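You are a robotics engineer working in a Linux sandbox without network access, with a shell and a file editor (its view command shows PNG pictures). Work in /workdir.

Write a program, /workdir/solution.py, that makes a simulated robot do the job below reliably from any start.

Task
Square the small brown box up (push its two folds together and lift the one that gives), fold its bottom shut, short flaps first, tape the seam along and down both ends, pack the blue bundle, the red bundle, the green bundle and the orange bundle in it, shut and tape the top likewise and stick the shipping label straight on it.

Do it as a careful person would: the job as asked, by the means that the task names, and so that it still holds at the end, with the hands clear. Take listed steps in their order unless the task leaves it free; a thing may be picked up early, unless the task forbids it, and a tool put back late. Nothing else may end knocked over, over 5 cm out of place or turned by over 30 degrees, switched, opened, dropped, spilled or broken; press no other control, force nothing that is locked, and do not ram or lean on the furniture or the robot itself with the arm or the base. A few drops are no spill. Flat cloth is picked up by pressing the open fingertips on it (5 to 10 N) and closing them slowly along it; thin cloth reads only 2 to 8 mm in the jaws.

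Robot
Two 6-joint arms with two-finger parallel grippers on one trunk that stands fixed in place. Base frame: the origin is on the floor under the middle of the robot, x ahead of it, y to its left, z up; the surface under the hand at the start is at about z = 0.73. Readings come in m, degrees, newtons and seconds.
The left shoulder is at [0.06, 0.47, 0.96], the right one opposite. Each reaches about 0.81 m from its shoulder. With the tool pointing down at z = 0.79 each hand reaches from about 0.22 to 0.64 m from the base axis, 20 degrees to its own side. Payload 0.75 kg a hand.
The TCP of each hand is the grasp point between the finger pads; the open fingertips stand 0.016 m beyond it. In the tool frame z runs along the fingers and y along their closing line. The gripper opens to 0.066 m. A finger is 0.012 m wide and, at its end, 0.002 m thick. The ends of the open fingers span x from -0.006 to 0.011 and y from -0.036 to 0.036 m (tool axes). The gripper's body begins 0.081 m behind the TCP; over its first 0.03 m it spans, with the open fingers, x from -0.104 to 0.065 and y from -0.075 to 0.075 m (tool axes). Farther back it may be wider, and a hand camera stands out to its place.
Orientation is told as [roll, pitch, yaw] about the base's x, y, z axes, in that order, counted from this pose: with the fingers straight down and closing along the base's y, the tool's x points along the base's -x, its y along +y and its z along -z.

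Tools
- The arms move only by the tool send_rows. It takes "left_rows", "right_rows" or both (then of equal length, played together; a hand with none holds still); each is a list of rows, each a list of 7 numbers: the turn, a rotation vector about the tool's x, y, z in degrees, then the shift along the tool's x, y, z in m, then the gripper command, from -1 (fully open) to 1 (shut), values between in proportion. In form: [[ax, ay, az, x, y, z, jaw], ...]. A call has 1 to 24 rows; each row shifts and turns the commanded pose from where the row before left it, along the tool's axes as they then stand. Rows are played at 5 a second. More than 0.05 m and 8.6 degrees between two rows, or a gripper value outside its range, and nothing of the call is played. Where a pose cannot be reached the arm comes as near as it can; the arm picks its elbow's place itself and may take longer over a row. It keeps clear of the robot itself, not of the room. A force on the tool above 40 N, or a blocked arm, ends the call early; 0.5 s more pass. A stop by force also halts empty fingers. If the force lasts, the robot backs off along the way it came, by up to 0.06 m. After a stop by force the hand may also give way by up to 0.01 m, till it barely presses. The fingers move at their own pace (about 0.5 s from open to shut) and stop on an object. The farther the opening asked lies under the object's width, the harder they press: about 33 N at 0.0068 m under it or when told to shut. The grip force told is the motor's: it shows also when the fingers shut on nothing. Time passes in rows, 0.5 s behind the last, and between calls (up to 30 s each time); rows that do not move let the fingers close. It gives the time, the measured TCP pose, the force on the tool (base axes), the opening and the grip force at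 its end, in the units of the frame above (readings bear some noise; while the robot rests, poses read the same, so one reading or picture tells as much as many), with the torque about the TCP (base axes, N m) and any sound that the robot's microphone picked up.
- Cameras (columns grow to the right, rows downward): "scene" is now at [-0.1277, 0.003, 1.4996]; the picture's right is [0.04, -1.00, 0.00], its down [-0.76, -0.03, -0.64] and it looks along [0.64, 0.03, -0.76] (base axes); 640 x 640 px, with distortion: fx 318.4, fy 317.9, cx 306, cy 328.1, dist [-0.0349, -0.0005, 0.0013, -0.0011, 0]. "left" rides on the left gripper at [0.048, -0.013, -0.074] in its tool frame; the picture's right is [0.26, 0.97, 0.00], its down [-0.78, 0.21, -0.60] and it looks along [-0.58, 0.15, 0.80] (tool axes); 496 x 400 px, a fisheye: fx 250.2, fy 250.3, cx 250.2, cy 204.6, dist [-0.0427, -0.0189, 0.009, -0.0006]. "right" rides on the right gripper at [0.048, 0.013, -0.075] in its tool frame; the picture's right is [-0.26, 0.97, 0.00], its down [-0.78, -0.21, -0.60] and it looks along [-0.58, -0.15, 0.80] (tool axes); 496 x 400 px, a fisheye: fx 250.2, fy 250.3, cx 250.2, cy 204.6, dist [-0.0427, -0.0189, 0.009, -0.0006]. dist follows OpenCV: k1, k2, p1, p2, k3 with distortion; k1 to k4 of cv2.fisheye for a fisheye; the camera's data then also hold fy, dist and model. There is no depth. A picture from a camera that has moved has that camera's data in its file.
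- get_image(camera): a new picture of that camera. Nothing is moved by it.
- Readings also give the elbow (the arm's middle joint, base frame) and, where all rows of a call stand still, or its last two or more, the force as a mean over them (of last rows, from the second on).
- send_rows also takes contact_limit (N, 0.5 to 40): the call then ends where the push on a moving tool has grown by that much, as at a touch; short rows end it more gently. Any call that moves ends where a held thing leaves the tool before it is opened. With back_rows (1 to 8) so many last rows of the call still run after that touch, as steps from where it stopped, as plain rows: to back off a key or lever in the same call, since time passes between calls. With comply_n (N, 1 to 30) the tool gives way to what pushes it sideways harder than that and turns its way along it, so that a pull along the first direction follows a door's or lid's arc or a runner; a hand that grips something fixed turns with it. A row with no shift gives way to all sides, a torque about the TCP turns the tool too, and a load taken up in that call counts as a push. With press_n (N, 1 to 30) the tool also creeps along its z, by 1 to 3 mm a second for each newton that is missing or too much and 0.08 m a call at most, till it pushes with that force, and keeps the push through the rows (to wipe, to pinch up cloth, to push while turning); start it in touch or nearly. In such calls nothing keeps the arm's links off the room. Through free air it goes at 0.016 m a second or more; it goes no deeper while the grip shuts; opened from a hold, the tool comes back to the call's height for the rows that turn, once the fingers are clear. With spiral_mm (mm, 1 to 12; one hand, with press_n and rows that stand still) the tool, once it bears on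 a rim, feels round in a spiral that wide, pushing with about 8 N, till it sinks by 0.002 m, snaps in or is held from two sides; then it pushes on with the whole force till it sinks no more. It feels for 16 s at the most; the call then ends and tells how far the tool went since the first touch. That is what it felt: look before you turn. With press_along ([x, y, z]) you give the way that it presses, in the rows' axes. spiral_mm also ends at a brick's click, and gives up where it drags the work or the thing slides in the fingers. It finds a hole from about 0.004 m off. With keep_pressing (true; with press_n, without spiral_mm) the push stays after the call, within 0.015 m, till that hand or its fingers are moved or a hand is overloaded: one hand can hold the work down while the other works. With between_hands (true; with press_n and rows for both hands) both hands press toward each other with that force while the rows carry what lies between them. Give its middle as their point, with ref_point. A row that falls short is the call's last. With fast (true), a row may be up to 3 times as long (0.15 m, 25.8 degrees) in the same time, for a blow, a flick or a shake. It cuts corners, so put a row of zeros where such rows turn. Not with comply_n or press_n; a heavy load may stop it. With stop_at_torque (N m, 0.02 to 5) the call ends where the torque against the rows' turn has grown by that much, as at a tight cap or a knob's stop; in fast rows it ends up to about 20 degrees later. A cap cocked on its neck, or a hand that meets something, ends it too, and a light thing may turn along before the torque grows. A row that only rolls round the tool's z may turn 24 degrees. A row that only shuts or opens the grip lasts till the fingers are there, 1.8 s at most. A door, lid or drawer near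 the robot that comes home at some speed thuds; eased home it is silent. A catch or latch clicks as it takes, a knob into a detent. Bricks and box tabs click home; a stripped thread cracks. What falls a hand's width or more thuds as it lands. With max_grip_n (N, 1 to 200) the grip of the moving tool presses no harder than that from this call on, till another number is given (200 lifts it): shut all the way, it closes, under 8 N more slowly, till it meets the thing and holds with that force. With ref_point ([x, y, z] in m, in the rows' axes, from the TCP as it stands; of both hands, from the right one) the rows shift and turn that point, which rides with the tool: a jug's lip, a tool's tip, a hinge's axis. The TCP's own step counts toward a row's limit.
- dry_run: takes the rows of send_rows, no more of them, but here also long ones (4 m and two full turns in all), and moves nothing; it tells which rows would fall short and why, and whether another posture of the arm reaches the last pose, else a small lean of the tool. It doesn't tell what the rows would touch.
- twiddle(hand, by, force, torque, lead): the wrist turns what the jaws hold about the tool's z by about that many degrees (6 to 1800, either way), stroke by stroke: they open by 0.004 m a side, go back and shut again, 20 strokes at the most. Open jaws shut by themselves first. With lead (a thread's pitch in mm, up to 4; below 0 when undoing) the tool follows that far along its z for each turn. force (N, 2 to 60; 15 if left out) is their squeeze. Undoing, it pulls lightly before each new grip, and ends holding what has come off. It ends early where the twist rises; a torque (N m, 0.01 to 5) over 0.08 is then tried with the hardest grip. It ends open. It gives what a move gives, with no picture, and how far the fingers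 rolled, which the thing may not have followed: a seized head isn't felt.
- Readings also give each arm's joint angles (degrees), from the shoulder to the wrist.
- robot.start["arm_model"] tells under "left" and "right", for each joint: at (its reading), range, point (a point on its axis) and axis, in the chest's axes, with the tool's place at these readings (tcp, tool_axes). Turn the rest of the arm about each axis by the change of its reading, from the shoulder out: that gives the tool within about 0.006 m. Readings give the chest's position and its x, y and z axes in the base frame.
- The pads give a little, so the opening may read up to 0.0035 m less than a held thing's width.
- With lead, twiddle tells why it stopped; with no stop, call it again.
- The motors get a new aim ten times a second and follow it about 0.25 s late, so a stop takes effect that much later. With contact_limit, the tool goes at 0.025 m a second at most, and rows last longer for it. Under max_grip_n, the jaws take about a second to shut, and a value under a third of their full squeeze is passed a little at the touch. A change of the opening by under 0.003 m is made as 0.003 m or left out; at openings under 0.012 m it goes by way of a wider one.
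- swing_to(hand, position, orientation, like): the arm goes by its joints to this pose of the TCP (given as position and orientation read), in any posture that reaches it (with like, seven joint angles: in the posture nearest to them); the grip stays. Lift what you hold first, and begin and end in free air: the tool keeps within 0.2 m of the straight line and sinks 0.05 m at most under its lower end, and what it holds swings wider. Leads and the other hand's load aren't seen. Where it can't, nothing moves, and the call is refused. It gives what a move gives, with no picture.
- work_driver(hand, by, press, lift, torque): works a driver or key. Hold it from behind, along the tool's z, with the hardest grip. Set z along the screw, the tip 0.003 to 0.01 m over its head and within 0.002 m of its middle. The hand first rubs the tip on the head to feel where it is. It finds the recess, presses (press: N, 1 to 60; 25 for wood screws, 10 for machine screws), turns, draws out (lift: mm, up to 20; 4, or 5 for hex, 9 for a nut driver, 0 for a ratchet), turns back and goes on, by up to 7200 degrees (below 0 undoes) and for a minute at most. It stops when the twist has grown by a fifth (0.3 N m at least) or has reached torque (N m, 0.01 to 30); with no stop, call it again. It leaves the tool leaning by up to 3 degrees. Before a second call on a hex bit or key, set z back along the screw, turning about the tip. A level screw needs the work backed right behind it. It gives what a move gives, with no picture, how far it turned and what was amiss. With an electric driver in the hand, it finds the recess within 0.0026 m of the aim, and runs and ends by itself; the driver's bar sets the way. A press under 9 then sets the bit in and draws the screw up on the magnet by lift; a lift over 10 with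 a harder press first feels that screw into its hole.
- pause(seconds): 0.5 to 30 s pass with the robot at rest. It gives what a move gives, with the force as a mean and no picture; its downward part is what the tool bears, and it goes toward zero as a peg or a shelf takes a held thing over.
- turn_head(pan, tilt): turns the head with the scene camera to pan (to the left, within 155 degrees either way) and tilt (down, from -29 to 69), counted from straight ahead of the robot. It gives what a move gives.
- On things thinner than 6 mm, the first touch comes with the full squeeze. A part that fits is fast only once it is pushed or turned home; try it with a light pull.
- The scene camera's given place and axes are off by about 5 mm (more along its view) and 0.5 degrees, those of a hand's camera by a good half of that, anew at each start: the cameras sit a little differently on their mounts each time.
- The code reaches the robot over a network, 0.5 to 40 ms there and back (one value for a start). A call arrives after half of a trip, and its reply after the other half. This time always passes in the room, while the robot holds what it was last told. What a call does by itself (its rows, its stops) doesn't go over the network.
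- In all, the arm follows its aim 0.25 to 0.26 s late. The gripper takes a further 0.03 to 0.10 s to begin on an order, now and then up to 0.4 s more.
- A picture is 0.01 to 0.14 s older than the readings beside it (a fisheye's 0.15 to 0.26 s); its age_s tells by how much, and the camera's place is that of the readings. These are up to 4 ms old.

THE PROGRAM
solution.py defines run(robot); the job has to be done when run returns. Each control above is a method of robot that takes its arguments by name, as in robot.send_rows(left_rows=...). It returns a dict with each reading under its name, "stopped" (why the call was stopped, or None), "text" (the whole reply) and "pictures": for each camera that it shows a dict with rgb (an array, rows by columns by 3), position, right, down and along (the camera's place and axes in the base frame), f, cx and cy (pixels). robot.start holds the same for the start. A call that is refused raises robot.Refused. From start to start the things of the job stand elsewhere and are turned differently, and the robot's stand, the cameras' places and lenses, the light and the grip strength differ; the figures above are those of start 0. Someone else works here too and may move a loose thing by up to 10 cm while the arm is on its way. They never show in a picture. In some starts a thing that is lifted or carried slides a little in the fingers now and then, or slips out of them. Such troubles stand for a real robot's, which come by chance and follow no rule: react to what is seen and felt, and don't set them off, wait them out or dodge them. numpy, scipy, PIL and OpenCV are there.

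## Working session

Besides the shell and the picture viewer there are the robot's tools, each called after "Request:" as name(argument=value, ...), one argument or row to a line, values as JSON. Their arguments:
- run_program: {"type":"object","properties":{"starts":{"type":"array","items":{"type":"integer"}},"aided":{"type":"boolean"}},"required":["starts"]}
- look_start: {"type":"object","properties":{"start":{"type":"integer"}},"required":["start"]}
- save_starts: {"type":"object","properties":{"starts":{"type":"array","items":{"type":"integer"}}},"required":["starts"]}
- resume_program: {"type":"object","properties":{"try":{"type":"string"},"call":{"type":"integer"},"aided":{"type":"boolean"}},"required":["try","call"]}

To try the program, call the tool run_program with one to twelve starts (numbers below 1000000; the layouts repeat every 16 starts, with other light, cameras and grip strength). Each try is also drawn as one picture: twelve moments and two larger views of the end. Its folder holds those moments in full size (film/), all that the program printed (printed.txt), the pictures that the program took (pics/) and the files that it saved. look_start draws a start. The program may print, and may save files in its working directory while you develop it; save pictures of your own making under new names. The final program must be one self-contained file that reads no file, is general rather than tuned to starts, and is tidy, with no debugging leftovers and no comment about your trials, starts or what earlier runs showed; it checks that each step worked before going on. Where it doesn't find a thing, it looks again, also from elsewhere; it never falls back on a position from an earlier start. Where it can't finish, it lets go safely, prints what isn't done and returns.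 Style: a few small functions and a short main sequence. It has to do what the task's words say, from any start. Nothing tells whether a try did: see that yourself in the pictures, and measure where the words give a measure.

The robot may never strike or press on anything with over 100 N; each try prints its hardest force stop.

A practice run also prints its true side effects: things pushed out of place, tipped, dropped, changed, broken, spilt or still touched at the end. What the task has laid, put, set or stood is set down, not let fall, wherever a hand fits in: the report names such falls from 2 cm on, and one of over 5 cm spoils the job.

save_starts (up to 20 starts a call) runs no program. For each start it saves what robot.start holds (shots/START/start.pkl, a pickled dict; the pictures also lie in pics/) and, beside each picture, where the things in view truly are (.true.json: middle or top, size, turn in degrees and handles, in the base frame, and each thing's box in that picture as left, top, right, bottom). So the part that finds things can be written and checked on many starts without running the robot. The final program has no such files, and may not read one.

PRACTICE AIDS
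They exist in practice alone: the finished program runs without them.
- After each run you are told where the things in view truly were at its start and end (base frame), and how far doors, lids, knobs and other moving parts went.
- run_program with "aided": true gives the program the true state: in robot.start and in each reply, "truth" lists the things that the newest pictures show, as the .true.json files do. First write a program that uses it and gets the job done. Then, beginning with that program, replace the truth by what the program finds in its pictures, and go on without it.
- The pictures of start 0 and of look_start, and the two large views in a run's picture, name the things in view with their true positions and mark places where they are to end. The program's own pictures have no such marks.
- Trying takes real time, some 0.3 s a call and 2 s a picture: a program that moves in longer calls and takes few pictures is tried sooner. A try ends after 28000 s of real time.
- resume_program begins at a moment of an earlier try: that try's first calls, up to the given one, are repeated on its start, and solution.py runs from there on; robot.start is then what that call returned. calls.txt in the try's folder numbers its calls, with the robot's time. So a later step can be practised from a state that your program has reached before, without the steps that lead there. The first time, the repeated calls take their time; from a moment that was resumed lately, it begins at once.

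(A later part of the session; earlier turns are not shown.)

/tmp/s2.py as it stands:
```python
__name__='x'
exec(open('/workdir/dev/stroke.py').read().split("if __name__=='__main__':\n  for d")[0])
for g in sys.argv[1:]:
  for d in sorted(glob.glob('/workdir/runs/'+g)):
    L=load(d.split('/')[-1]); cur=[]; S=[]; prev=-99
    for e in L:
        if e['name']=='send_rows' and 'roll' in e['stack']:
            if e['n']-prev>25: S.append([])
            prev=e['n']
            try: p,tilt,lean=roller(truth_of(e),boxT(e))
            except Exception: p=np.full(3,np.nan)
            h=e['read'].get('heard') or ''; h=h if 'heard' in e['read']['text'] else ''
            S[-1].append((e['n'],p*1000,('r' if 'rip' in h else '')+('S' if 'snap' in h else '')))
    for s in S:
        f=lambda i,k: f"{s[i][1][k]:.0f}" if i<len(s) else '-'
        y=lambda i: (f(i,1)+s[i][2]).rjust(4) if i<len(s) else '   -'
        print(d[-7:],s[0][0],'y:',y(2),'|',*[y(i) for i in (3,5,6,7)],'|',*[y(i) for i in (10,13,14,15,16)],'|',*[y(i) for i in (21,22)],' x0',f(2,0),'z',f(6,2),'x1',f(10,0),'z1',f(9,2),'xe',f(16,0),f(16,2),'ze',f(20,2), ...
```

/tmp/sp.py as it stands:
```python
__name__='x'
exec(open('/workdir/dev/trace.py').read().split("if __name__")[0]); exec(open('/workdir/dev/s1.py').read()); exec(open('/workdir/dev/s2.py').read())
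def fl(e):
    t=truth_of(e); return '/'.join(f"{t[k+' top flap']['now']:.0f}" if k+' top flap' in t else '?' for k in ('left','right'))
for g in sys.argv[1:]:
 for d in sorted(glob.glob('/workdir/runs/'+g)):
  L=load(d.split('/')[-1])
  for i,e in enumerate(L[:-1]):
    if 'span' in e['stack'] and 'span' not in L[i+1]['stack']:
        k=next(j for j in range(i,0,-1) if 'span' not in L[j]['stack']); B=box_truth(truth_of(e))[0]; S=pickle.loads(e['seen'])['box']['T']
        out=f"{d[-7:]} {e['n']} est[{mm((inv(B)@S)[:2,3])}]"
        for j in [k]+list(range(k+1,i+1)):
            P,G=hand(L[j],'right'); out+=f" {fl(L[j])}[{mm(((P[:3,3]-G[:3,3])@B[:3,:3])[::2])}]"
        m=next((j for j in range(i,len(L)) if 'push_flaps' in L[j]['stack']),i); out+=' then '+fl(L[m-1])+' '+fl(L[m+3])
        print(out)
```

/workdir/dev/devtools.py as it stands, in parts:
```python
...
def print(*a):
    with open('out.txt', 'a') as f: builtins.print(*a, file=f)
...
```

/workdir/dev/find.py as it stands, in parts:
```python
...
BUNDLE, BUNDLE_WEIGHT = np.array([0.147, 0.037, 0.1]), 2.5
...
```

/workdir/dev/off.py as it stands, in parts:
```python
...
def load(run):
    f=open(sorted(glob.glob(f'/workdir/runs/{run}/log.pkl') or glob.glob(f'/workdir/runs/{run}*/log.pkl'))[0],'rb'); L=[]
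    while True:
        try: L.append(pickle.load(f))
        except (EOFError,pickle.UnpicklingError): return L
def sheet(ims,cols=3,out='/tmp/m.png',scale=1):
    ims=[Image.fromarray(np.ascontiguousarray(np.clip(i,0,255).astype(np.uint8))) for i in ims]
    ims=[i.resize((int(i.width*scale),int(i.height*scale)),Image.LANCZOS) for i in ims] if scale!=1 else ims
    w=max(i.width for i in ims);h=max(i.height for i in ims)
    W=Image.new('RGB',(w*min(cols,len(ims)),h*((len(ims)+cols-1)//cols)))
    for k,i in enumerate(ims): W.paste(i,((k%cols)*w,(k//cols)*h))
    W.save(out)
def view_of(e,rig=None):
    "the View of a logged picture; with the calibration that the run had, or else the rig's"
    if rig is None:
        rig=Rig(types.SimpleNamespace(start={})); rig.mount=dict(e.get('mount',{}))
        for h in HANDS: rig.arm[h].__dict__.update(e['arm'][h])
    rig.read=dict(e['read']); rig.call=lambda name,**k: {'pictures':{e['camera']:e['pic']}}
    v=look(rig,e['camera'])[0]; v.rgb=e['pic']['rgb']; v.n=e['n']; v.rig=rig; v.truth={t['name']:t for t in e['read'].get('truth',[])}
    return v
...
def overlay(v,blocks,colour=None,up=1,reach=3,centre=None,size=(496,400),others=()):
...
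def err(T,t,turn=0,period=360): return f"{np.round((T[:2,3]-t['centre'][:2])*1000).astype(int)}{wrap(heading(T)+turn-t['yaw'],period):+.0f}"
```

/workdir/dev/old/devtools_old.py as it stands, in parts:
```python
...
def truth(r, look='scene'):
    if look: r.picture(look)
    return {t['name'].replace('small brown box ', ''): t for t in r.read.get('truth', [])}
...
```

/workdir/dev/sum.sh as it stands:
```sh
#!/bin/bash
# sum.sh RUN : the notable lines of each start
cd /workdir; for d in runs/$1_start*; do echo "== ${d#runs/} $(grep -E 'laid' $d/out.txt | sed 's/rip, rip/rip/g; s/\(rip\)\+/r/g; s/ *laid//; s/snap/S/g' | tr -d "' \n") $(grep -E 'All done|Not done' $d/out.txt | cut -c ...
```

Request:
run_program(
  starts=[57,62,63,64,65,66,67,68,69,70],
  aided=true,
)

```text
start 57: the program ran to its end; ended at 1226 s after 1014 calls; force stops 0; side effects: none; picture: runs/087_start57/film.png
truly, at the start (base frame, m): blue bundle middle [0.337, 0.186, 0.78], turned 83.0 degrees; small brown box inside top [0.391, -0.027, 0.816], turned -90.0 degrees; red bundle middle [0.347, 0.302, 0.78], turned 175.0 degrees; green bundle middle [0.429, 0.176, 0.78], turned -106.0 degrees; orange bundle middle [0.631, 0.198, 0.78], turned -156.0 degrees; shipping label middle [0.521, -0.39, 0.805], turned -90.0 degrees; small brown box back bottom flap middle [0.343, -0.192, 0.741], turned to 0.0 degrees (shut 90.0, open 0.0); small brown box front bottom flap middle [0.343, -0.027, 0.732], turned to 0.0 degrees (shut 90.0, open 0.0); small brown box left bottom flap middle [0.347, 0.0, 0.739], turned to 0.0 degrees (shut 90.0, open 0.0); small brown box back wall middle [0.446, -0.192, 0.741], turned to 178.0 degrees (shut 90.0, open 0.0); small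 brown box left wall middle [0.446, 0.0, 0.739], turned to 2.0 degrees (shut 90.0, open 0.0); small brown box back top flap middle [0.549, -0.192, 0.741], turned to 0.0 degrees (shut 90.0, open 0.0); small brown box front top flap middle [0.549, -0.027, 0.732], turned to 0.0 degrees (shut 90.0, open 0.0); small brown box left top flap middle [0.545, 0.0, 0.739], turned to 0.0 degrees (shut 90.0, open 0.0); label feeder middle [0.547, -0.39, 0.767], turned -90.0 degrees; leaflet middle [0.735, -0.11, 0.863], turned -90.0 degrees
truly, at the end (base frame, m): small brown box middle [0.425, 0.004, 0.792], turned -35.0 degrees; shipping label middle [0.35, -0.101, 0.855], turned 54.0 degrees; red tape gun middle [0.465, -0.552, 0.759], turned 3.0 degrees; label feeder middle [0.547, -0.39, 0.767], turned -90.0 degrees; small brown box back top flap middle [0.356, -0.103, 0.853], turned to 90.2 degrees (shut 90.0, open 0.0); small brown box right top flap middle [0.435, -0.109, 0.849], turned to 89.9 degrees (shut 90.0, open 0.0); small brown box back wall middle [0.332, -0.137, 0.792], turned to 92.1 degrees (shut 90.0, open 0.0); small brown box right wall middle [0.47, -0.132, 0.792], turned to 87.9 degrees (shut 90.0, open 0.0)
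truly, parts that move: small brown box back bottom flap turns from 90 (shut) to 0 (open) degrees: 0 at the start, 0 to 90.3 on the way, 90 at the end; small brown box front bottom flap turns from 90 (shut) to 0 (open) degrees: 0 at the start, 0 to 90.3 on the way, 90 at the end; small brown box left bottom flap turns from 90 (shut) to 0 (open) degrees: 0 at the start, -1.1 to 143.1 on the way, 89.7 at the end; small brown box back wall turns from 90 (shut) to 0 (open) degrees: 178 at the start, 45 to 178 on the way, 92.1 at the end; small brown box left wall turns from 90 (shut) to 0 (open) degrees: 2 at the start, 2 to 135 on the way, 87.9 at the end; small brown box back top flap turns from 90 (shut) to 0 (open) degrees: 0 at the start, 0 to 90.3 on the way, 90.2 at the end; small brown box front top flap turns from 90 (shut) to 0 (open) degrees: 0 at the start, -0.9 to 90.3 on the way, 90.2 at the end; small brown box left top flap turns from 90 (shut) to 0 (open) degrees: 0 at the start, -1.4 to 100 on the way, 89.9 at the end

start 62: the program ran to its end; ended at 1184 s after 953 calls; force stops 0; side effects: none; picture: runs/087_start62/film.png
truly, at the start (base frame, m): small brown box middle [0.431, -0.037, 0.732], turned -88.0 degrees; blue bundle middle [0.309, 0.219, 0.78], turned 73.0 degrees; small brown box inside top [0.377, -0.039, 0.816], turned -88.0 degrees; red bundle middle [0.416, 0.21, 0.78], turned -91.0 degrees; green bundle middle [0.534, 0.187, 0.78], turned -72.0 degrees; orange bundle middle [0.612, 0.282, 0.78], turned -87.0 degrees; shipping label middle [0.521, -0.39, 0.805], turned -90.0 degrees; small brown box back bottom flap middle [0.334, -0.205, 0.741], turned to 0.0 degrees (shut 90.0, open 0.0); small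 brown box front bottom flap middle [0.329, -0.04, 0.732], turned to 0.0 degrees (shut 90.0, open 0.0); small brown box left bottom flap middle [0.332, -0.013, 0.739], turned to 0.0 degrees (shut 90.0, open 0.0); small brown box back wall middle [0.436, -0.202, 0.741], turned to 178.0 degrees (shut 90.0, open 0.0); small brown box left wall middle [0.43, -0.01, 0.739], turned to 2.0 degrees (shut 90.0, open 0.0); small brown box back top flap middle [0.539, -0.199, 0.741], turned to 0.0 degrees (shut 90.0, open 0.0); small brown box left top flap middle [0.529, -0.007, 0.739], turned to 0.0 degrees (shut 90.0, open 0.0); small brown box front top flap middle [0.534, -0.034, 0.732], turned to 0.0 degrees (shut 90.0, open 0.0); label feeder middle [0.547, -0.39, 0.767], turned -90.0 degrees
truly, at the end (base frame, m): small brown box middle [0.427, 0.004, 0.792], turned -36.0 degrees; shipping label middle [0.361, -0.103, 0.855], turned 55.0 degrees; red tape gun middle [0.469, -0.553, 0.759], turned 4.0 degrees; label feeder middle [0.547, -0.39, 0.767], turned -90.0 degrees; small brown box back top flap middle [0.358, -0.103, 0.853], turned to 90.2 degrees (shut 90.0, open 0.0); small brown box right top flap middle [0.436, -0.109, 0.849], turned to 89.9 degrees (shut 90.0, open 0.0); small brown box back wall middle [0.334, -0.137, 0.792], turned to 92.3 degrees (shut 90.0, open 0.0); small brown box right wall middle [0.471, -0.132, 0.792], turned to 87.7 degrees (shut 90.0, open 0.0)
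truly, parts that move: small brown box back bottom flap turns from 90 (shut) to 0 (open) degrees: 0 at the start, -1.5 to 90.3 on the way, 90 at the end; small brown box front bottom flap turns from 90 (shut) to 0 (open) degrees: 0 at the start, -1.5 to 90.3 on the way, 90 at the end; small brown box left bottom flap turns from 90 (shut) to 0 (open) degrees: 0 at the start, -0.3 to 144.3 on the way, 89.7 at the end; small brown box back wall turns from 90 (shut) to 0 (open) degrees: 178 at the start, 45 to 178 on the way, 92.3 at the end; small brown box left wall turns from 90 (shut) to 0 (open) degrees: 2 at the start, 2 to 135 on the way, 87.7 at the end; small brown box back top flap turns from 90 (shut) to 0 (open) degrees: 0 at the start, -7 to 90.3 on the way, 90.2 at the end; small brown box left top flap turns from 90 (shut) to 0 (open) degrees: 0 at the start, -0.9 to 100.2 on the way, 89.9 at the end; small brown box front top flap turns from 90 (shut) to 0 (open) degrees: 0 at the start, -0.2 to 90.3 on the way, 90.2 at the end

start 63: the program ran to its end; ended at 1126 s after 911 calls; force stops 0; side effects: none; picture: runs/087_start63/film.png
truly, at the start (base frame, m): small brown box middle [0.446, 0.023, 0.732], turned -90.0 degrees; blue bundle middle [0.291, 0.351, 0.78], turned -101.0 degrees; small brown box inside top [0.391, 0.023, 0.816], turned -90.0 degrees; red bundle middle [0.411, 0.281, 0.78], turned -86.0 degrees; green bundle middle [0.484, 0.33, 0.78], turned -79.0 degrees; orange bundle middle [0.586, 0.354, 0.78], turned 112.0 degrees; shipping label middle [0.521, -0.34, 0.805], turned -90.0 degrees; small brown box left bottom flap middle [0.347, 0.05, 0.739], turned to 0.0 degrees (shut 90.0, open 0.0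); small brown box front bottom flap middle [0.343, 0.023, 0.732], turned to 0.0 degrees (shut 90.0, open 0.0); small brown box back bottom flap middle [0.343, -0.142, 0.741], turned to 0.0 degrees (shut 90.0, open 0.0); small brown box left wall middle [0.446, 0.05, 0.739], turned to 2.0 degrees (shut 90.0, open 0.0); small brown box back wall middle [0.446, -0.142, 0.741], turned to 178.0 degrees (shut 90.0, open 0.0); small brown box left top flap middle [0.545, 0.05, 0.739], turned to 0.0 degrees (shut 90.0, open 0.0); small brown box front top flap middle [0.549, 0.023, 0.732], turned to 0.0 degrees (shut 90.0, open 0.0); small brown box back top flap middle [0.549, -0.142, 0.741], turned to 0.0 degrees (shut 90.0, open 0.0)
truly, at the end (base frame, m): small brown box middle [0.437, -0.001, 0.792], turned -34.0 degrees; shipping label middle [0.367, -0.104, 0.855], turned 55.0 degrees; red tape gun middle [0.464, -0.5, 0.759], turned 4.0 degrees; label feeder middle [0.547, -0.34, 0.767], turned -90.0 degrees; small brown box back top flap middle [0.369, -0.108, 0.853], turned to 90.2 degrees (shut 90.0, open 0.0); small brown box back wall middle [0.346, -0.142, 0.792], turned to 91.4 degrees (shut 90.0, open 0.0); small brown box right top flap middle [0.449, -0.112, 0.849], turned to 89.9 degrees (shut 90.0, open 0.0); small brown box right wall middle [0.484, -0.135, 0.792], turned to 88.6 degrees (shut 90.0, open 0.0)
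truly, parts that move: small brown box left bottom flap turns from 90 (shut) to 0 (open) degrees: 0 at the start, -1 to 143.8 on the way, 89.7 at the end; small brown box front bottom flap turns from 90 (shut) to 0 (open) degrees: 0 at the start, 0 to 90.3 on the way, 90 at the end; small brown box back bottom flap turns from 90 (shut) to 0 (open) degrees: 0 at the start, 0 to 90.3 on the way, 90 at the end; small brown box left wall turns from 90 (shut) to 0 (open) degrees: 2 at the start, 2 to 135 on the way, 88.6 at the end; small brown box back wall turns from 90 (shut) to 0 (open) degrees: 178 at the start, 45 to 178 on the way, 91.4 at the end; small brown box left top flap turns from 90 (shut) to 0 (open) degrees: 0 at the start, -1.1 to 99.4 on the way, 89.9 at the end; small brown box front top flap turns from 90 (shut) to 0 (open) degrees: 0 at the start, 0 to 90.3 on the way, 90.1 at the end; small brown box back top flap turns from 90 (shut) to 0 (open) degrees: 0 at the start, -0.1 to 90.3 on the way, 90.2 at the end

start 64: the program ran to its end; ended at 1181 s after 962 calls; force stops 0; side effects: none; picture: runs/087_start64/film.png
truly, at the start (base frame, m): small brown box middle [0.374, -0.004, 0.732], turned -67.0 degrees; blue bundle middle [0.308, 0.216, 0.78], turned -81.0 degrees; small brown box inside top [0.324, -0.025, 0.816], turned -67.0 degrees; red bundle middle [0.46, 0.269, 0.78], turned 17.0 degrees; green bundle middle [0.622, 0.327, 0.78], turned 106.0 degrees; orange bundle middle [0.476, 0.171, 0.78], turned -3.0 degrees; shipping label middle [0.463, -0.37, 0.805], turned -90.0 degrees; small brown box left wall middle [0.364, 0.022, 0.739], turned to 2.0 degrees (shut 90.0, open 0.0); small brown box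 left bottom flap middle [0.273, -0.017, 0.739], turned to 0.0 degrees (shut 90.0, open 0.0); small brown box front bottom flap middle [0.28, -0.044, 0.732], turned to 0.0 degrees (shut 90.0, open 0.0); small brown box back wall middle [0.439, -0.155, 0.741], turned to 178.0 degrees (shut 90.0, open 0.0); small brown box back bottom flap middle [0.345, -0.196, 0.741], turned to 0.0 degrees (shut 90.0, open 0.0); small brown box left top flap middle [0.454, 0.06, 0.739], turned to 0.0 degrees (shut 90.0, open 0.0); small brown box front top flap middle [0.469, 0.037, 0.732], turned to 0.0 degrees (shut 90.0, open 0.0); small brown box back top flap middle [0.534, -0.115, 0.741], turned to 0.0 degrees (shut 90.0, open 0.0); leaflet middle [0.71, -0.115, 0.863], turned -88.0 degrees
truly, at the end (base frame, m): small brown box middle [0.436, 0.002, 0.792], turned -33.0 degrees; shipping label middle [0.377, -0.097, 0.855], turned 57.0 degrees; label feeder middle [0.489, -0.37, 0.767], turned -90.0 degrees; red tape gun middle [0.476, -0.575, 0.759], turned 20.0 degrees; small brown box back top flap middle [0.369, -0.106, 0.853], turned to 90.2 degrees (shut 90.0, open 0.0); small brown box back wall middle [0.347, -0.141, 0.792], turned to 90.7 degrees (shut 90.0, open 0.0); small brown box right top flap middle [0.45, -0.107, 0.849], turned to 89.9 degrees (shut 90.0, open 0.0); small brown box right wall middle [0.486, -0.13, 0.792], turned to 89.3 degrees (shut 90.0, open 0.0)
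truly, parts that move: small brown box left wall turns from 90 (shut) to 0 (open) degrees: 2 at the start, 2 to 135 on the way, 89.3 at the end; small brown box left bottom flap turns from 90 (shut) to 0 (open) degrees: 0 at the start, -0.8 to 144.7 on the way, 89.7 at the end; small brown box front bottom flap turns from 90 (shut) to 0 (open) degrees: 0 at the start, -1.2 to 90.3 on the way, 90 at the end; small brown box back wall turns from 90 (shut) to 0 (open) degrees: 178 at the start, 45 to 178 on the way, 90.7 at the end; small brown box back bottom flap turns from 90 (shut) to 0 (open) degrees: 0 at the start, -1.1 to 90.3 on the way, 90 at the end; small brown box left top flap turns from 90 (shut) to 0 (open) degrees: 0 at the start, -0.8 to 99.6 on the way, 89.9 at the end; small brown box front top flap turns from 90 (shut) to 0 (open) degrees: 0 at the start, -0.7 to 90.3 on the way, 90.2 at the end; small brown box back top flap turns from 90 (shut) to 0 (open) degrees: 0 at the start, 0 to 90.3 on the way, 90.2 at the end

start 65: the program ran to its end; ended at 1145 s after 950 calls; force stops 0; side effects: none; picture: runs/087_start65/film.png
truly, at the start (base frame, m): small brown box middle [0.446, 0.022, 0.732], turned -90.0 degrees; blue bundle middle [0.309, 0.308, 0.78], turned 121.0 degrees; small brown box inside top [0.391, 0.022, 0.816], turned -90.0 degrees; red bundle middle [0.416, 0.26, 0.78], turned -91.0 degrees; green bundle middle [0.501, 0.26, 0.78], turned -89.0 degrees; orange bundle middle [0.61, 0.306, 0.78], turned 31.0 degrees; shipping label middle [0.521, -0.34, 0.805], turned -90.0 degrees; small brown box front bottom flap middle [0.343, 0.022, 0.732], turned to 0.0 degrees (shut 90.0, open 0.0); small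 brown box back bottom flap middle [0.343, -0.142, 0.741], turned to 0.0 degrees (shut 90.0, open 0.0); small brown box left bottom flap middle [0.347, 0.05, 0.739], turned to 0.0 degrees (shut 90.0, open 0.0); small brown box left wall middle [0.446, 0.05, 0.739], turned to 2.0 degrees (shut 90.0, open 0.0); small brown box back wall middle [0.446, -0.142, 0.741], turned to 178.0 degrees (shut 90.0, open 0.0); small brown box left top flap middle [0.545, 0.05, 0.739], turned to 0.0 degrees (shut 90.0, open 0.0); small brown box front top flap middle [0.549, 0.022, 0.732], turned to 0.0 degrees (shut 90.0, open 0.0); small brown box back top flap middle [0.549, -0.142, 0.741], turned to 0.0 degrees (shut 90.0, open 0.0)
truly, at the end (base frame, m): small brown box middle [0.43, 0.004, 0.792], turned -34.0 degrees; shipping label middle [0.368, -0.101, 0.855], turned 56.0 degrees; red tape gun middle [0.462, -0.501, 0.759], turned 3.0 degrees; label feeder middle [0.547, -0.34, 0.767], turned -90.0 degrees; small brown box back top flap middle [0.364, -0.104, 0.853], turned to 90.2 degrees (shut 90.0, open 0.0); small brown box back wall middle [0.34, -0.138, 0.792], turned to 92.0 degrees (shut 90.0, open 0.0); small brown box right top flap middle [0.442, -0.107, 0.849], turned to 89.9 degrees (shut 90.0, open 0.0); small brown box right wall middle [0.478, -0.13, 0.792], turned to 88.0 degrees (shut 90.0, open 0.0)
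truly, parts that move: small brown box front bottom flap turns from 90 (shut) to 0 (open) degrees: 0 at the start, 0 to 90.3 on the way, 90 at the end; small brown box back bottom flap turns from 90 (shut) to 0 (open) degrees: 0 at the start, 0 to 90.3 on the way, 90 at the end; small brown box left bottom flap turns from 90 (shut) to 0 (open) degrees: 0 at the start, -1.2 to 143.9 on the way, 89.7 at the end; small brown box left wall turns from 90 (shut) to 0 (open) degrees: 2 at the start, 2 to 135 on the way, 88 at the end; small brown box back wall turns from 90 (shut) to 0 (open) degrees: 178 at the start, 45 to 178 on the way, 92 at the end; small brown box left top flap turns from 90 (shut) to 0 (open) degrees: 0 at the start, -0.7 to 99.5 on the way, 89.9 at the end; small brown box front top flap turns from 90 (shut) to 0 (open) degrees: 0 at the start, 0 to 90.3 on the way, 90.2 at the end; small brown box back top flap turns from 90 (shut) to 0 (open) degrees: 0 at the start, -1 to 90.3 on the way, 90.2 at the end

start 66: the program ran to its end; ended at 1162 s after 966 calls; force stops 0; side effects: none; picture: runs/087_start66/film.png
truly, at the start (base frame, m): blue bundle middle [0.331, 0.26, 0.78], turned -88.0 degrees; small brown box inside top [0.391, 0.022, 0.816], turned -90.0 degrees; red bundle middle [0.433, 0.305, 0.78], turned 116.0 degrees; green bundle middle [0.531, 0.269, 0.78], turned -101.0 degrees; orange bundle middle [0.657, 0.312, 0.78], turned -161.0 degrees; shipping label middle [0.521, -0.34, 0.805], turned -90.0 degrees; small brown box back bottom flap middle [0.343, -0.142, 0.741], turned to 0.0 degrees (shut 90.0, open 0.0); small brown box back wall middle [0.446, -0.142, 0.741], turned to 178.0 degrees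 (shut 90.0, open 0.0); small brown box front bottom flap middle [0.343, 0.022, 0.732], turned to 0.0 degrees (shut 90.0, open 0.0); small brown box left bottom flap middle [0.347, 0.05, 0.739], turned to 0.0 degrees (shut 90.0, open 0.0); small brown box left wall middle [0.446, 0.05, 0.739], turned to 2.0 degrees (shut 90.0, open 0.0); small brown box back top flap middle [0.549, -0.142, 0.741], turned to 0.0 degrees (shut 90.0, open 0.0); small brown box front top flap middle [0.549, 0.022, 0.732], turned to 0.0 degrees (shut 90.0, open 0.0); small brown box left top flap middle [0.545, 0.05, 0.739], turned to 0.0 degrees (shut 90.0, open 0.0); label feeder middle [0.547, -0.34, 0.767], turned -90.0 degrees; leaflet middle [0.735, -0.06, 0.863], turned -90.0 degrees
truly, at the end (base frame, m): small brown box middle [0.427, 0.003, 0.792], turned -34.0 degrees; shipping label middle [0.366, -0.106, 0.855], turned 56.0 degrees; red tape gun middle [0.467, -0.493, 0.759], turned 3.0 degrees; label feeder middle [0.547, -0.34, 0.767], turned -90.0 degrees; small brown box back top flap middle [0.36, -0.105, 0.853], turned to 90.2 degrees (shut 90.0, open 0.0); small brown box back wall middle [0.337, -0.14, 0.792], turned to 91.9 degrees (shut 90.0, open 0.0); small brown box right top flap middle [0.439, -0.108, 0.849], turned to 89.9 degrees (shut 90.0, open 0.0); small brown box right wall middle [0.475, -0.13, 0.792], turned to 88.1 degrees (shut 90.0, open 0.0)
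truly, parts that move: small brown box back bottom flap turns from 90 (shut) to 0 (open) degrees: 0 at the start, 0 to 90.3 on the way, 90 at the end; small brown box back wall turns from 90 (shut) to 0 (open) degrees: 178 at the start, 45 to 178 on the way, 91.9 at the end; small brown box front bottom flap turns from 90 (shut) to 0 (open) degrees: 0 at the start, 0 to 90.3 on the way, 90 at the end; small brown box left bottom flap turns from 90 (shut) to 0 (open) degrees: 0 at the start, -1.3 to 144.3 on the way, 89.7 at the end; small brown box left wall turns from 90 (shut) to 0 (open) degrees: 2 at the start, 2 to 135 on the way, 88.1 at the end; small brown box back top flap turns from 90 (shut) to 0 (open) degrees: 0 at the start, -1.5 to 90.3 on the way, 90.2 at the end; small brown box front top flap turns from 90 (shut) to 0 (open) degrees: 0 at the start, 0 to 90.3 on the way, 90.2 at the end; small brown box left top flap turns from 90 (shut) to 0 (open) degrees: 0 at the start, -0.6 to 99.6 on the way, 89.9 at the end

start 67: the program ran to its end; ended at 1200 s after 972 calls; force stops 0; side effects: none; picture: runs/087_start67/film.png
truly, at the start (base frame, m): blue bundle middle [0.28, 0.12, 0.78], turned 89.0 degrees; small brown box inside top [0.391, 0.072, 0.816], turned -90.0 degrees; red bundle middle [0.352, 0.299, 0.78], turned -39.0 degrees; green bundle middle [0.505, 0.282, 0.78], turned -95.0 degrees; orange bundle middle [0.636, 0.353, 0.78], turned -141.0 degrees; shipping label middle [0.391, -0.267, 0.805], turned -105.0 degrees; small brown box back bottom flap middle [0.343, -0.092, 0.741], turned to 0.0 degrees (shut 90.0, open 0.0); small brown box back wall middle [0.446, -0.092, 0.741], turned to 178.0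 degrees (shut 90.0, open 0.0); small brown box front bottom flap middle [0.343, 0.072, 0.732], turned to 0.0 degrees (shut 90.0, open 0.0); small brown box left bottom flap middle [0.347, 0.1, 0.739], turned to 0.0 degrees (shut 90.0, open 0.0); small brown box left wall middle [0.446, 0.1, 0.739], turned to 2.0 degrees (shut 90.0, open 0.0); label feeder middle [0.416, -0.274, 0.767], turned -105.0 degrees; small brown box back top flap middle [0.549, -0.092, 0.741], turned to 0.0 degrees (shut 90.0, open 0.0); small brown box front top flap middle [0.549, 0.072, 0.732], turned to 0.0 degrees (shut 90.0, open 0.0); small brown box left top flap middle [0.545, 0.1, 0.739], turned to 0.0 degrees (shut 90.0, open 0.0); leaflet middle [0.711, 0.011, 0.863], turned -88.0 degrees
truly, at the end (base frame, m): small brown box middle [0.436, 0.024, 0.792], turned -31.0 degrees; shipping label middle [0.368, -0.085, 0.855], turned 59.0 degrees; label feeder middle [0.416, -0.274, 0.767], turned -105.0 degrees; red tape gun middle [0.533, -0.445, 0.759], turned -7.0 degrees; small brown box back top flap middle [0.375, -0.087, 0.853], turned to 90.2 degrees (shut 90.0, open 0.0); small brown box back wall middle [0.353, -0.123, 0.792], turned to 92.2 degrees (shut 90.0, open 0.0); small brown box right top flap middle [0.453, -0.087, 0.849], turned to 89.9 degrees (shut 90.0, open 0.0)
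truly, parts that move: small brown box back bottom flap turns from 90 (shut) to 0 (open) degrees: 0 at the start, 0 to 90.3 on the way, 90 at the end; small brown box back wall turns from 90 (shut) to 0 (open) degrees: 178 at the start, 45.3 to 178 on the way, 92.2 at the end; small brown box front bottom flap turns from 90 (shut) to 0 (open) degrees: 0 at the start, 0 to 90.3 on the way, 90 at the end; small brown box left bottom flap turns from 90 (shut) to 0 (open) degrees: 0 at the start, -1.1 to 145.3 on the way, 89.7 at the end; small brown box left wall turns from 90 (shut) to 0 (open) degrees: 2 at the start, 2 to 134.7 on the way, 87.8 at the end; small brown box back top flap turns from 90 (shut) to 0 (open) degrees: 0 at the start, -2.5 to 90.3 on the way, 90.2 at the end; small brown box front top flap turns from 90 (shut) to 0 (open) degrees: 0 at the start, -0.9 to 90.3 on the way, 90.2 at the end; small brown box left top flap turns from 90 (shut) to 0 (open) degrees: 0 at the start, -0.7 to 99.9 on the way, 89.9 at the end

start 68: the program ran to its end; ended at 1149 s after 962 calls; force stops 0; side effects: none; picture: runs/087_start68/film.png
truly, at the start (base frame, m): small brown box middle [0.422, 0.032, 0.732], turned -90.0 degrees; blue bundle middle [0.298, 0.221, 0.78], turned -96.0 degrees; small brown box inside top [0.368, 0.032, 0.816], turned -90.0 degrees; red bundle middle [0.424, 0.239, 0.78], turned 94.0 degrees; green bundle middle [0.554, 0.274, 0.78], turned 75.0 degrees; orange bundle middle [0.662, 0.271, 0.78], turned 96.0 degrees; shipping label middle [0.48, -0.323, 0.805], turned -99.0 degrees; small brown box back bottom flap middle [0.319, -0.133, 0.741], turned to 0.0 degrees (shut 90.0, open 0.0);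 small brown box back wall middle [0.422, -0.133, 0.741], turned to 178.0 degrees (shut 90.0, open 0.0); small brown box front bottom flap middle [0.32, 0.032, 0.732], turned to 0.0 degrees (shut 90.0, open 0.0); small brown box left bottom flap middle [0.324, 0.06, 0.739], turned to 0.0 degrees (shut 90.0, open 0.0); small brown box left wall middle [0.422, 0.06, 0.739], turned to 2.0 degrees (shut 90.0, open 0.0); small brown box back top flap middle [0.525, -0.133, 0.741], turned to 0.0 degrees (shut 90.0, open 0.0); small brown box front top flap middle [0.525, 0.032, 0.732], turned to 0.0 degrees (shut 90.0, open 0.0); small brown box left top flap middle [0.521, 0.059, 0.739], turned to 0.0 degrees (shut 90.0, open 0.0); label feeder middle [0.506, -0.328, 0.767], turned -99.0 degrees
truly, at the end (base frame, m): small brown box middle [0.428, -0.001, 0.792], turned -35.0 degrees; shipping label middle [0.364, -0.11, 0.855], turned 55.0 degrees; red tape gun middle [0.45, -0.52, 0.759], turned 9.0 degrees; label feeder middle [0.506, -0.327, 0.767], turned -99.0 degrees; small brown box back top flap middle [0.361, -0.108, 0.853], turned to 90.2 degrees (shut 90.0, open 0.0); small brown box right top flap middle [0.439, -0.113, 0.849], turned to 89.9 degrees (shut 90.0, open 0.0); small brown box back wall middle [0.337, -0.143, 0.792], turned to 92.1 degrees (shut 90.0, open 0.0); small brown box right wall middle [0.474, -0.136, 0.792], turned to 87.9 degrees (shut 90.0, open 0.0)
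truly, parts that move: small brown box back bottom flap turns from 90 (shut) to 0 (open) degrees: 0 at the start, 0 to 90.3 on the way, 90 at the end; small brown box back wall turns from 90 (shut) to 0 (open) degrees: 178 at the start, 45 to 178 on the way, 92.1 at the end; small brown box front bottom flap turns from 90 (shut) to 0 (open) degrees: 0 at the start, 0 to 90.3 on the way, 90 at the end; small brown box left bottom flap turns from 90 (shut) to 0 (open) degrees: 0 at the start, -1.4 to 144.4 on the way, 89.7 at the end; small brown box left wall turns from 90 (shut) to 0 (open) degrees: 2 at the start, 2 to 135 on the way, 87.9 at the end; small brown box back top flap turns from 90 (shut) to 0 (open) degrees: 0 at the start, 0 to 90.3 on the way, 90.2 at the end; small brown box front top flap turns from 90 (shut) to 0 (open) degrees: 0 at the start, 0 to 90.3 on the way, 90.2 at the end; small brown box left top flap turns from 90 (shut) to 0 (open) degrees: 0 at the start, -1.5 to 99.4 on the way, 89.9 at the end

start 69: the program ran to its end; ended at 1466 s after 1239 calls; force stops 0; side effects: none; picture: runs/087_start69/film.png
truly, at the start (base frame, m): blue bundle middle [0.3, 0.284, 0.78], turned -77.0 degrees; small brown box inside top [0.391, 0.073, 0.816], turned -90.0 degrees; red bundle middle [0.401, 0.361, 0.78], turned 96.0 degrees; green bundle middle [0.498, 0.234, 0.78], turned -14.0 degrees; orange bundle middle [0.663, 0.321, 0.78], turned 45.0 degrees; shipping label middle [0.49, -0.265, 0.805], turned -93.0 degrees; small brown box back bottom flap middle [0.343, -0.092, 0.741], turned to 0.0 degrees (shut 90.0, open 0.0); small brown box front bottom flap middle [0.343, 0.073, 0.732], turned to 0.0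 degrees (shut 90.0, open 0.0); small brown box left bottom flap middle [0.347, 0.1, 0.739], turned to 0.0 degrees (shut 90.0, open 0.0); small brown box back wall middle [0.446, -0.092, 0.741], turned to 178.0 degrees (shut 90.0, open 0.0); small brown box left wall middle [0.446, 0.1, 0.739], turned to 2.0 degrees (shut 90.0, open 0.0); small brown box back top flap middle [0.549, -0.092, 0.741], turned to 0.0 degrees (shut 90.0, open 0.0); small brown box left top flap middle [0.545, 0.1, 0.739], turned to 0.0 degrees (shut 90.0, open 0.0); small brown box front top flap middle [0.549, 0.073, 0.732], turned to 0.0 degrees (shut 90.0, open 0.0); label feeder middle [0.516, -0.267, 0.767], turned -93.0 degrees
truly, at the end (base frame, m): small brown box middle [0.435, 0.023, 0.792], turned -31.0 degrees; shipping label middle [0.382, -0.089, 0.855], turned 60.0 degrees; red tape gun middle [0.495, -0.485, 0.759], turned 24.0 degrees; label feeder middle [0.516, -0.267, 0.767], turned -93.0 degrees; small brown box back top flap middle [0.375, -0.088, 0.853], turned to 90.2 degrees (shut 90.0, open 0.0); small brown box back wall middle [0.353, -0.124, 0.792], turned to 92.0 degrees (shut 90.0, open 0.0); small brown box right top flap middle [0.453, -0.088, 0.849], turned to 89.9 degrees (shut 90.0, open 0.0)
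truly, parts that move: small brown box back bottom flap turns from 90 (shut) to 0 (open) degrees: 0 at the start, 0 to 90.3 on the way, 90 at the end; small brown box front bottom flap turns from 90 (shut) to 0 (open) degrees: 0 at the start, 0 to 90.3 on the way, 90 at the end; small brown box left bottom flap turns from 90 (shut) to 0 (open) degrees: 0 at the start, -0.9 to 143.2 on the way, 89.7 at the end; small brown box back wall turns from 90 (shut) to 0 (open) degrees: 178 at the start, 45 to 178 on the way, 92 at the end; small brown box left wall turns from 90 (shut) to 0 (open) degrees: 2 at the start, 2 to 135 on the way, 88 at the end; small brown box back top flap turns from 90 (shut) to 0 (open) degrees: 0 at the start, 0 to 90.3 on the way, 90.2 at the end; small brown box left top flap turns from 90 (shut) to 0 (open) degrees: 0 at the start, -0.8 to 99 on the way, 89.9 at the end; small brown box front top flap turns from 90 (shut) to 0 (open) degrees: 0 at the start, -1.7 to 90.3 on the way, 90.2 at the end

start 70: the program ran to its end; ended at 1212 s after 1031 calls; force stops 2, the hardest at 46 N; side effects: none; picture: runs/087_start70/film.png
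truly, at the start (base frame, m): blue bundle middle [0.312, 0.346, 0.78], turned 113.0 degrees; small brown box inside top [0.391, 0.073, 0.816], turned -90.0 degrees; red bundle middle [0.409, 0.339, 0.78], turned 91.0 degrees; green bundle middle [0.501, 0.31, 0.78], turned -89.0 degrees; orange bundle middle [0.611, 0.317, 0.78], turned -138.0 degrees; shipping label middle [0.521, -0.29, 0.805], turned -90.0 degrees; small brown box back bottom flap middle [0.343, -0.092, 0.741], turned to 0.0 degrees (shut 90.0, open 0.0); small brown box back wall middle [0.446, -0.092, 0.741], turned to 178.0 degrees (shut 90.0, open 0.0); small brown box front bottom flap middle [0.343, 0.073, 0.732], turned to 0.0 degrees (shut 90.0, open 0.0); small brown box left bottom flap middle [0.347, 0.1, 0.739], turned to 0.0 degrees (shut 90.0, open 0.0); small brown box left wall middle [0.446, 0.1, 0.739], turned to 2.0 degrees (shut 90.0, open 0.0); small brown box back top flap middle [0.549, -0.092, 0.741], turned to 0.0 degrees (shut 90.0, open 0.0); small brown box front top flap middle [0.549, 0.073, 0.732], turned to 0.0 degrees (shut 90.0, open 0.0); small brown box left top flap middle [0.545, 0.1, 0.739], turned to 0.0 degrees (shut 90.0, open 0.0); label feeder middle [0.547, -0.29, 0.767], turned -90.0 degrees; leaflet middle [0.735, -0.01, 0.863], turned -90.0 degrees
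truly, at the end (base frame, m): small brown box middle [0.433, 0.016, 0.792], turned -31.0 degrees; blue bundle middle [0.467, -0.104, 0.787], turned -121.0 degrees; red bundle middle [0.439, -0.079, 0.787], turned 59.0 degrees; green bundle middle [0.331, -0.019, 0.787], turned -120.0 degrees; orange bundle middle [0.385, -0.053, 0.783], turned -121.0 degrees; shipping label middle [0.521, -0.29, 0.805], turned -90.0 degrees; red tape gun middle [0.429, -0.49, 0.776], turned 25.0 degrees; label feeder middle [0.547, -0.29, 0.767], turned -90.0 degrees; small brown box back top flap middle [0.367, -0.102, 0.878], turned to 52.8 degrees (shut 90.0, open 0.0); small brown box back wall middle [0.349, -0.131, 0.792], turned to 91.8 degrees (shut 90.0, open 0.0); small brown box right top flap middle [0.45, -0.095, 0.85], turned to 88.7 degrees (shut 90.0, open 0.0)
truly, parts that move: small brown box back bottom flap turns from 90 (shut) to 0 (open) degrees: 0 at the start, 0 to 90.3 on the way, 90 at the end; small brown box back wall turns from 90 (shut) to 0 (open) degrees: 178 at the start, 45 to 178 on the way, 91.8 at the end; small brown box front bottom flap turns from 90 (shut) to 0 (open) degrees: 0 at the start, 0 to 90.3 on the way, 90 at the end; small brown box left bottom flap turns from 90 (shut) to 0 (open) degrees: 0 at the start, -1.7 to 143.8 on the way, 89.7 at the end; small brown box left wall turns from 90 (shut) to 0 (open) degrees: 2 at the start, 2 to 135 on the way, 88.2 at the end; small brown box back top flap turns from 90 (shut) to 0 (open) degrees: 0 at the start, 0 to 90.3 on the way, 52.8 at the end; small brown box front top flap turns from 90 (shut) to 0 (open) degrees: 0 at the start, -0.4 to 90.3 on the way, 52.8 at the end; small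 brown box left top flap turns from 90 (shut) to 0 (open) degrees: 0 at the start, -1.7 to 99.8 on the way, 88.7 at the end
```

```bash
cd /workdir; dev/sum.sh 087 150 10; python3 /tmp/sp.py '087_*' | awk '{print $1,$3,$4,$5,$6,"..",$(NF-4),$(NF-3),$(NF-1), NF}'
```

```text
== 087_start57 [r,r,r,r,,r,S,][r,r,r,r,,r,S,] All done.
== 087_start62 [r,r,r,r,,r,S,][r,r,r,r,,r,S,] All done.
== 087_start63 [r,r,r,r,,r,S,][r,r,r,r,,r,S,] All done.
== 087_start64 [r,r,r,r,,r,S,][r,r,r,r,,r,S,] All done.
== 087_start65 [r,r,r,r,,r,S,][r,r,r,r,r,r,S,] All done.
== 087_start66 [r,r,r,r,,r,S,][r,r,r,r,r,r,S,] All done.
== 087_start67 [r,r,r,r,r,r,S,][r,r,r,r,,r,S,] All done.
== 087_start68 [r,r,r,r,r,r,S,][r,r,r,r,,r,S,] All done.
== 087_start69 [r,r,r,r,,r,S,][r,r,r,r,r,r,S,] All done.
Trouble in pack: the orange bundle could not be taken 703
Trouble in pack: the orange bundle could not be taken 773
Trouble in pack: the orange bundle could not be taken 843
== 087_start70 [r,r,r,r,,r,S,] Not done: tape its top; stick the label on; lay the tape gun
Trouble in square_up: stopped in row 6 (left hand): the force on the tool passed its limit at 46 N ;  70
Trouble in square_up: stopped in row 6 (left hand): the force on the tool passed its limit at 45 N ;  112
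   SOUND 464 tape_seam/return_gun/put_back heard: thud
Trouble in tape_seam: stopped in row 7 (right hand): the held thing left the tool;  464
Trouble in tape_seam: the tape gun does not stay in its place 874
Trouble in tape_seam: the tape gun does not stay in its place 913
Trouble in tape_seam: the tape gun does not stay in its place 952
Trouble in tape_seam: the tape gun does not stay in its place 991
Trouble in tape_seam: the tape gun does not stay in its place 1030
start57 est[-0 -3] 99/93[-0 0] .. 100/94[1 0] 96/95 17
start62 est[-2 3] 100/92[-0 2] .. 100/95[0 0] 96/95 17
start63 est[7 6] 97/93[-1 2] .. 99/96[1 -0] 97/96 17
start64 est[6 4] 100/94[-1 1] .. 100/97[-0 -1] 98/97 15
start65 est[1 1] 99/93[-1 1] .. 100/97[0 -3] 98/97 15
start66 est[-3 3] 100/93[0 1] .. 100/95[-0 1] 96/95 17
start67 est[1 -0] 100/97[-2 -1] .. 100/97[-0 -1] 98/97 15
start68 est[3 -2] 98/97[-1 -2] .. 99/96[-0 0] 97/96 15
start69 est[-0 -2] 97/94[0 0] .. 99/97[1 -3] 98/97 17
start70 est[1 1] 98/93[-1 1] .. 100/97[0 -2] 97/97 15
```

```bash
cd /workdir; grep bundles runs/087_start69/out.txt | cut -c1-70 | tr '\n' ';'; python3 dev/trace.py 087_start69 630 660 -t bo | sed 's/box.*th[0-9]*//' | cut -c1-150 | head -8; python3 dev/trace.py 087_start70 60 114 -t bF | sed 's/box.*th[0-9]*//' | cut -c1-190 | head -8;  python3 dev/trace.py 087_start70 455 470 -t go | sed 's/box.*th[0-9]*//' | cut -c1-190; cat > /tmp/v.py <<'E'
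__name__='x'
exec(open('/workdir/dev/off.py').read()); exec(open('/workdir/dev/s1.py').read()); exec(open('/workdir/dev/s2.py').read())
ims=[]
L=load('087_start69'); P=[e for e in L if 'pic' in e and 'take_bundle' in e['stack'] and 'survey_bundles' not in e['stack'] and 630<e['n']<703]
for e in P[:2]:
    v=view_of(e); T=pickle.loads(e['seen'])['bundles']['orange']; ims.append(overlay(v,[(T,BUNDLE/2)],**(dict(up=2.5,centre=T[:3,3]) if e['camera']=='scene' else {}))); print(err(T,v.truth['orange bundle'],0,180))
L=load('087_start70'); e=[e for e in L if 'pic' in e and e['camera']=='scene' and e['n']>470][0]; ims.append(overlay(view_of(e),[],up=3,centre=(.43,-.47,.76)))
sheet(ims,3)
E
python3 /tmp/v.py
```

```text
   bundles 59 {'blue': 0.085, 'red': 0.155, 'green': 0.109, 'orange': ;   bundles 659 {'orange': 0.259};   bundles 681 {'orange': 0.268};   bundles 703 {'orange': 0.264};   bundles 729 {'orange': 0.256};   bundles 751 {'orange': 0.264};   bundles 773 {'orange': 0.26};   bundles 799 {'orange': 0.26};   bundles 821 {'orange': 0.266};   bundles 843 {'orange': 0.27};   bundles 869 {'orange': 0.271};   bundles 891 {'orange': 0.267};== 087_start69 1236 calls 1465.5 s
630 pack/move_aside/settle  f1 L[-1 1 0]o38 bl[362 -59 787]y178 re[362 -21 787]y-3 gr[366 102 787]y-2 or[598 333 783]y45t7
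631 pack/move_aside/settle  f1 L[-2 0 1]o38 bl[362 -59 787]y178 re[362 -21 787]y-3 gr[366 102 787]y-2 or[597 332 784]y45t7
632 pack/move_aside/settle  f1 L[2 0 1]o38 bl[362 -59 787]y178 re[362 -21 787]y-3 gr[366 102 787]y-2 or[601 332 784]y44t7
633 pack/move_aside  f1 L[2 0 6]o38 bl[362 -59 787]y178 re[362 -21 787]y-3 gr[366 102 787]y-2 or[601 332 782]y44t6
634 pack/move_aside/release  f1 L[-0 1 -1]o52 bl[362 -59 787]y178 re[362 -21 787]y-3 gr[366 102 787]y-2 or[598 335 780]y44
635 pack/move_aside/release  f1 L[-0 1 -1]o52 bl[362 -59 787]y178 re[362 -21 787]y-3 gr[366 102 787]y-2 or[598 335 780]y44
636 pack/move_aside/release  f1 L[0 -1 3]o52 bl[362 -59 787]y178 re[362 -21 787]y-3 gr[366 102 787]y-2 or[598 335 780]y44
== 087_start70 1030 calls 1212.5 s
63 square_up/make_room/move_aside   L[-0 -1 1]F[ 2 -1  2] bl[312 346 780]y113 re[409 339 780]y91 gr[501 310 780]y-89 or[611 317 780]y-138
67 square_up/make_room/move_aside   L[-1 -0 -1]F[1 1 2] bl[312 346 780]y113 re[409 339 780]y91 gr[501 310 780]y-89 or[611 317 780]y-138
68 square_up/make_room/move_aside   L[-0 1 -1]F[ 5  0 -1] bl[312 346 780]y113 re[409 339 780]y91 gr[501 310 780]y-89 or[611 317 780]y-138
69 square_up/make_room/move_aside   L[0 1 1]F[ 4  0 -2] bl[312 346 780]y113 re[409 339 780]y91 gr[501 310 780]y-89 or[611 317 780]y-138
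70 square_up/make_room/move_aside   L[0 0 0]F[0 0 6] bl[318 341 780]y114 re[409 339 780]y91 gr[501 310 780]y-89 or[611 317 780]y-138
73 let_go/release   L[-1 1 -2]F[-2 -1 -4] bl[318 341 780]y114 re[409 339 780]y91 gr[501 310 780]y-89 or[611 317 780]y-138
83 square_up/make_room/move_aside   L[-0 -0 2]F[1 0 2] bl[318 341 780]y114 re[409 339 780]y91 gr[501 310 780]y-89 or[611 317 780]y-138
== 087_start70 1030 calls 1212.5 s
455 tape_seam/run_tape/roll  b90 f90 l90 r90 R[-2 1 0]o22 re[214 1 1145]y-29t90
456 tape_seam/run_tape/rise  b90 f90 l90 r90 L[2 1 0]o7 re[214 1 1145]y-28t90
459 tape_seam/run_tape  b90 f90 l90 r90 R[1 -3 1]o22 re[397 -111 1164]y-26t91
463 tape_seam/return_gun/put_back  b90 f90 l90 r90 R[-4 -1 -4]o22 re[442 -441 985]y7t22
464 tape_seam/return_gun/put_back  b90 f90 l90 r90 R[0 0 0]o0 re[426 -484 776]y28t90
465 let_go/release/grip  b90 f90 l90 r90 R[-0 0 0]o14 re[429 -490 776]y25t90
466 let_go/release/grip  b90 f90 l90 r90 R[-0 0 0]o14 re[429 -490 776]y25t90
467 let_go/release  b90 f90 l90 r90 R[-0 0 -1]o14 re[429 -490 776]y25t90
[ 2 -5]+1
[ 2 -5]+1
```

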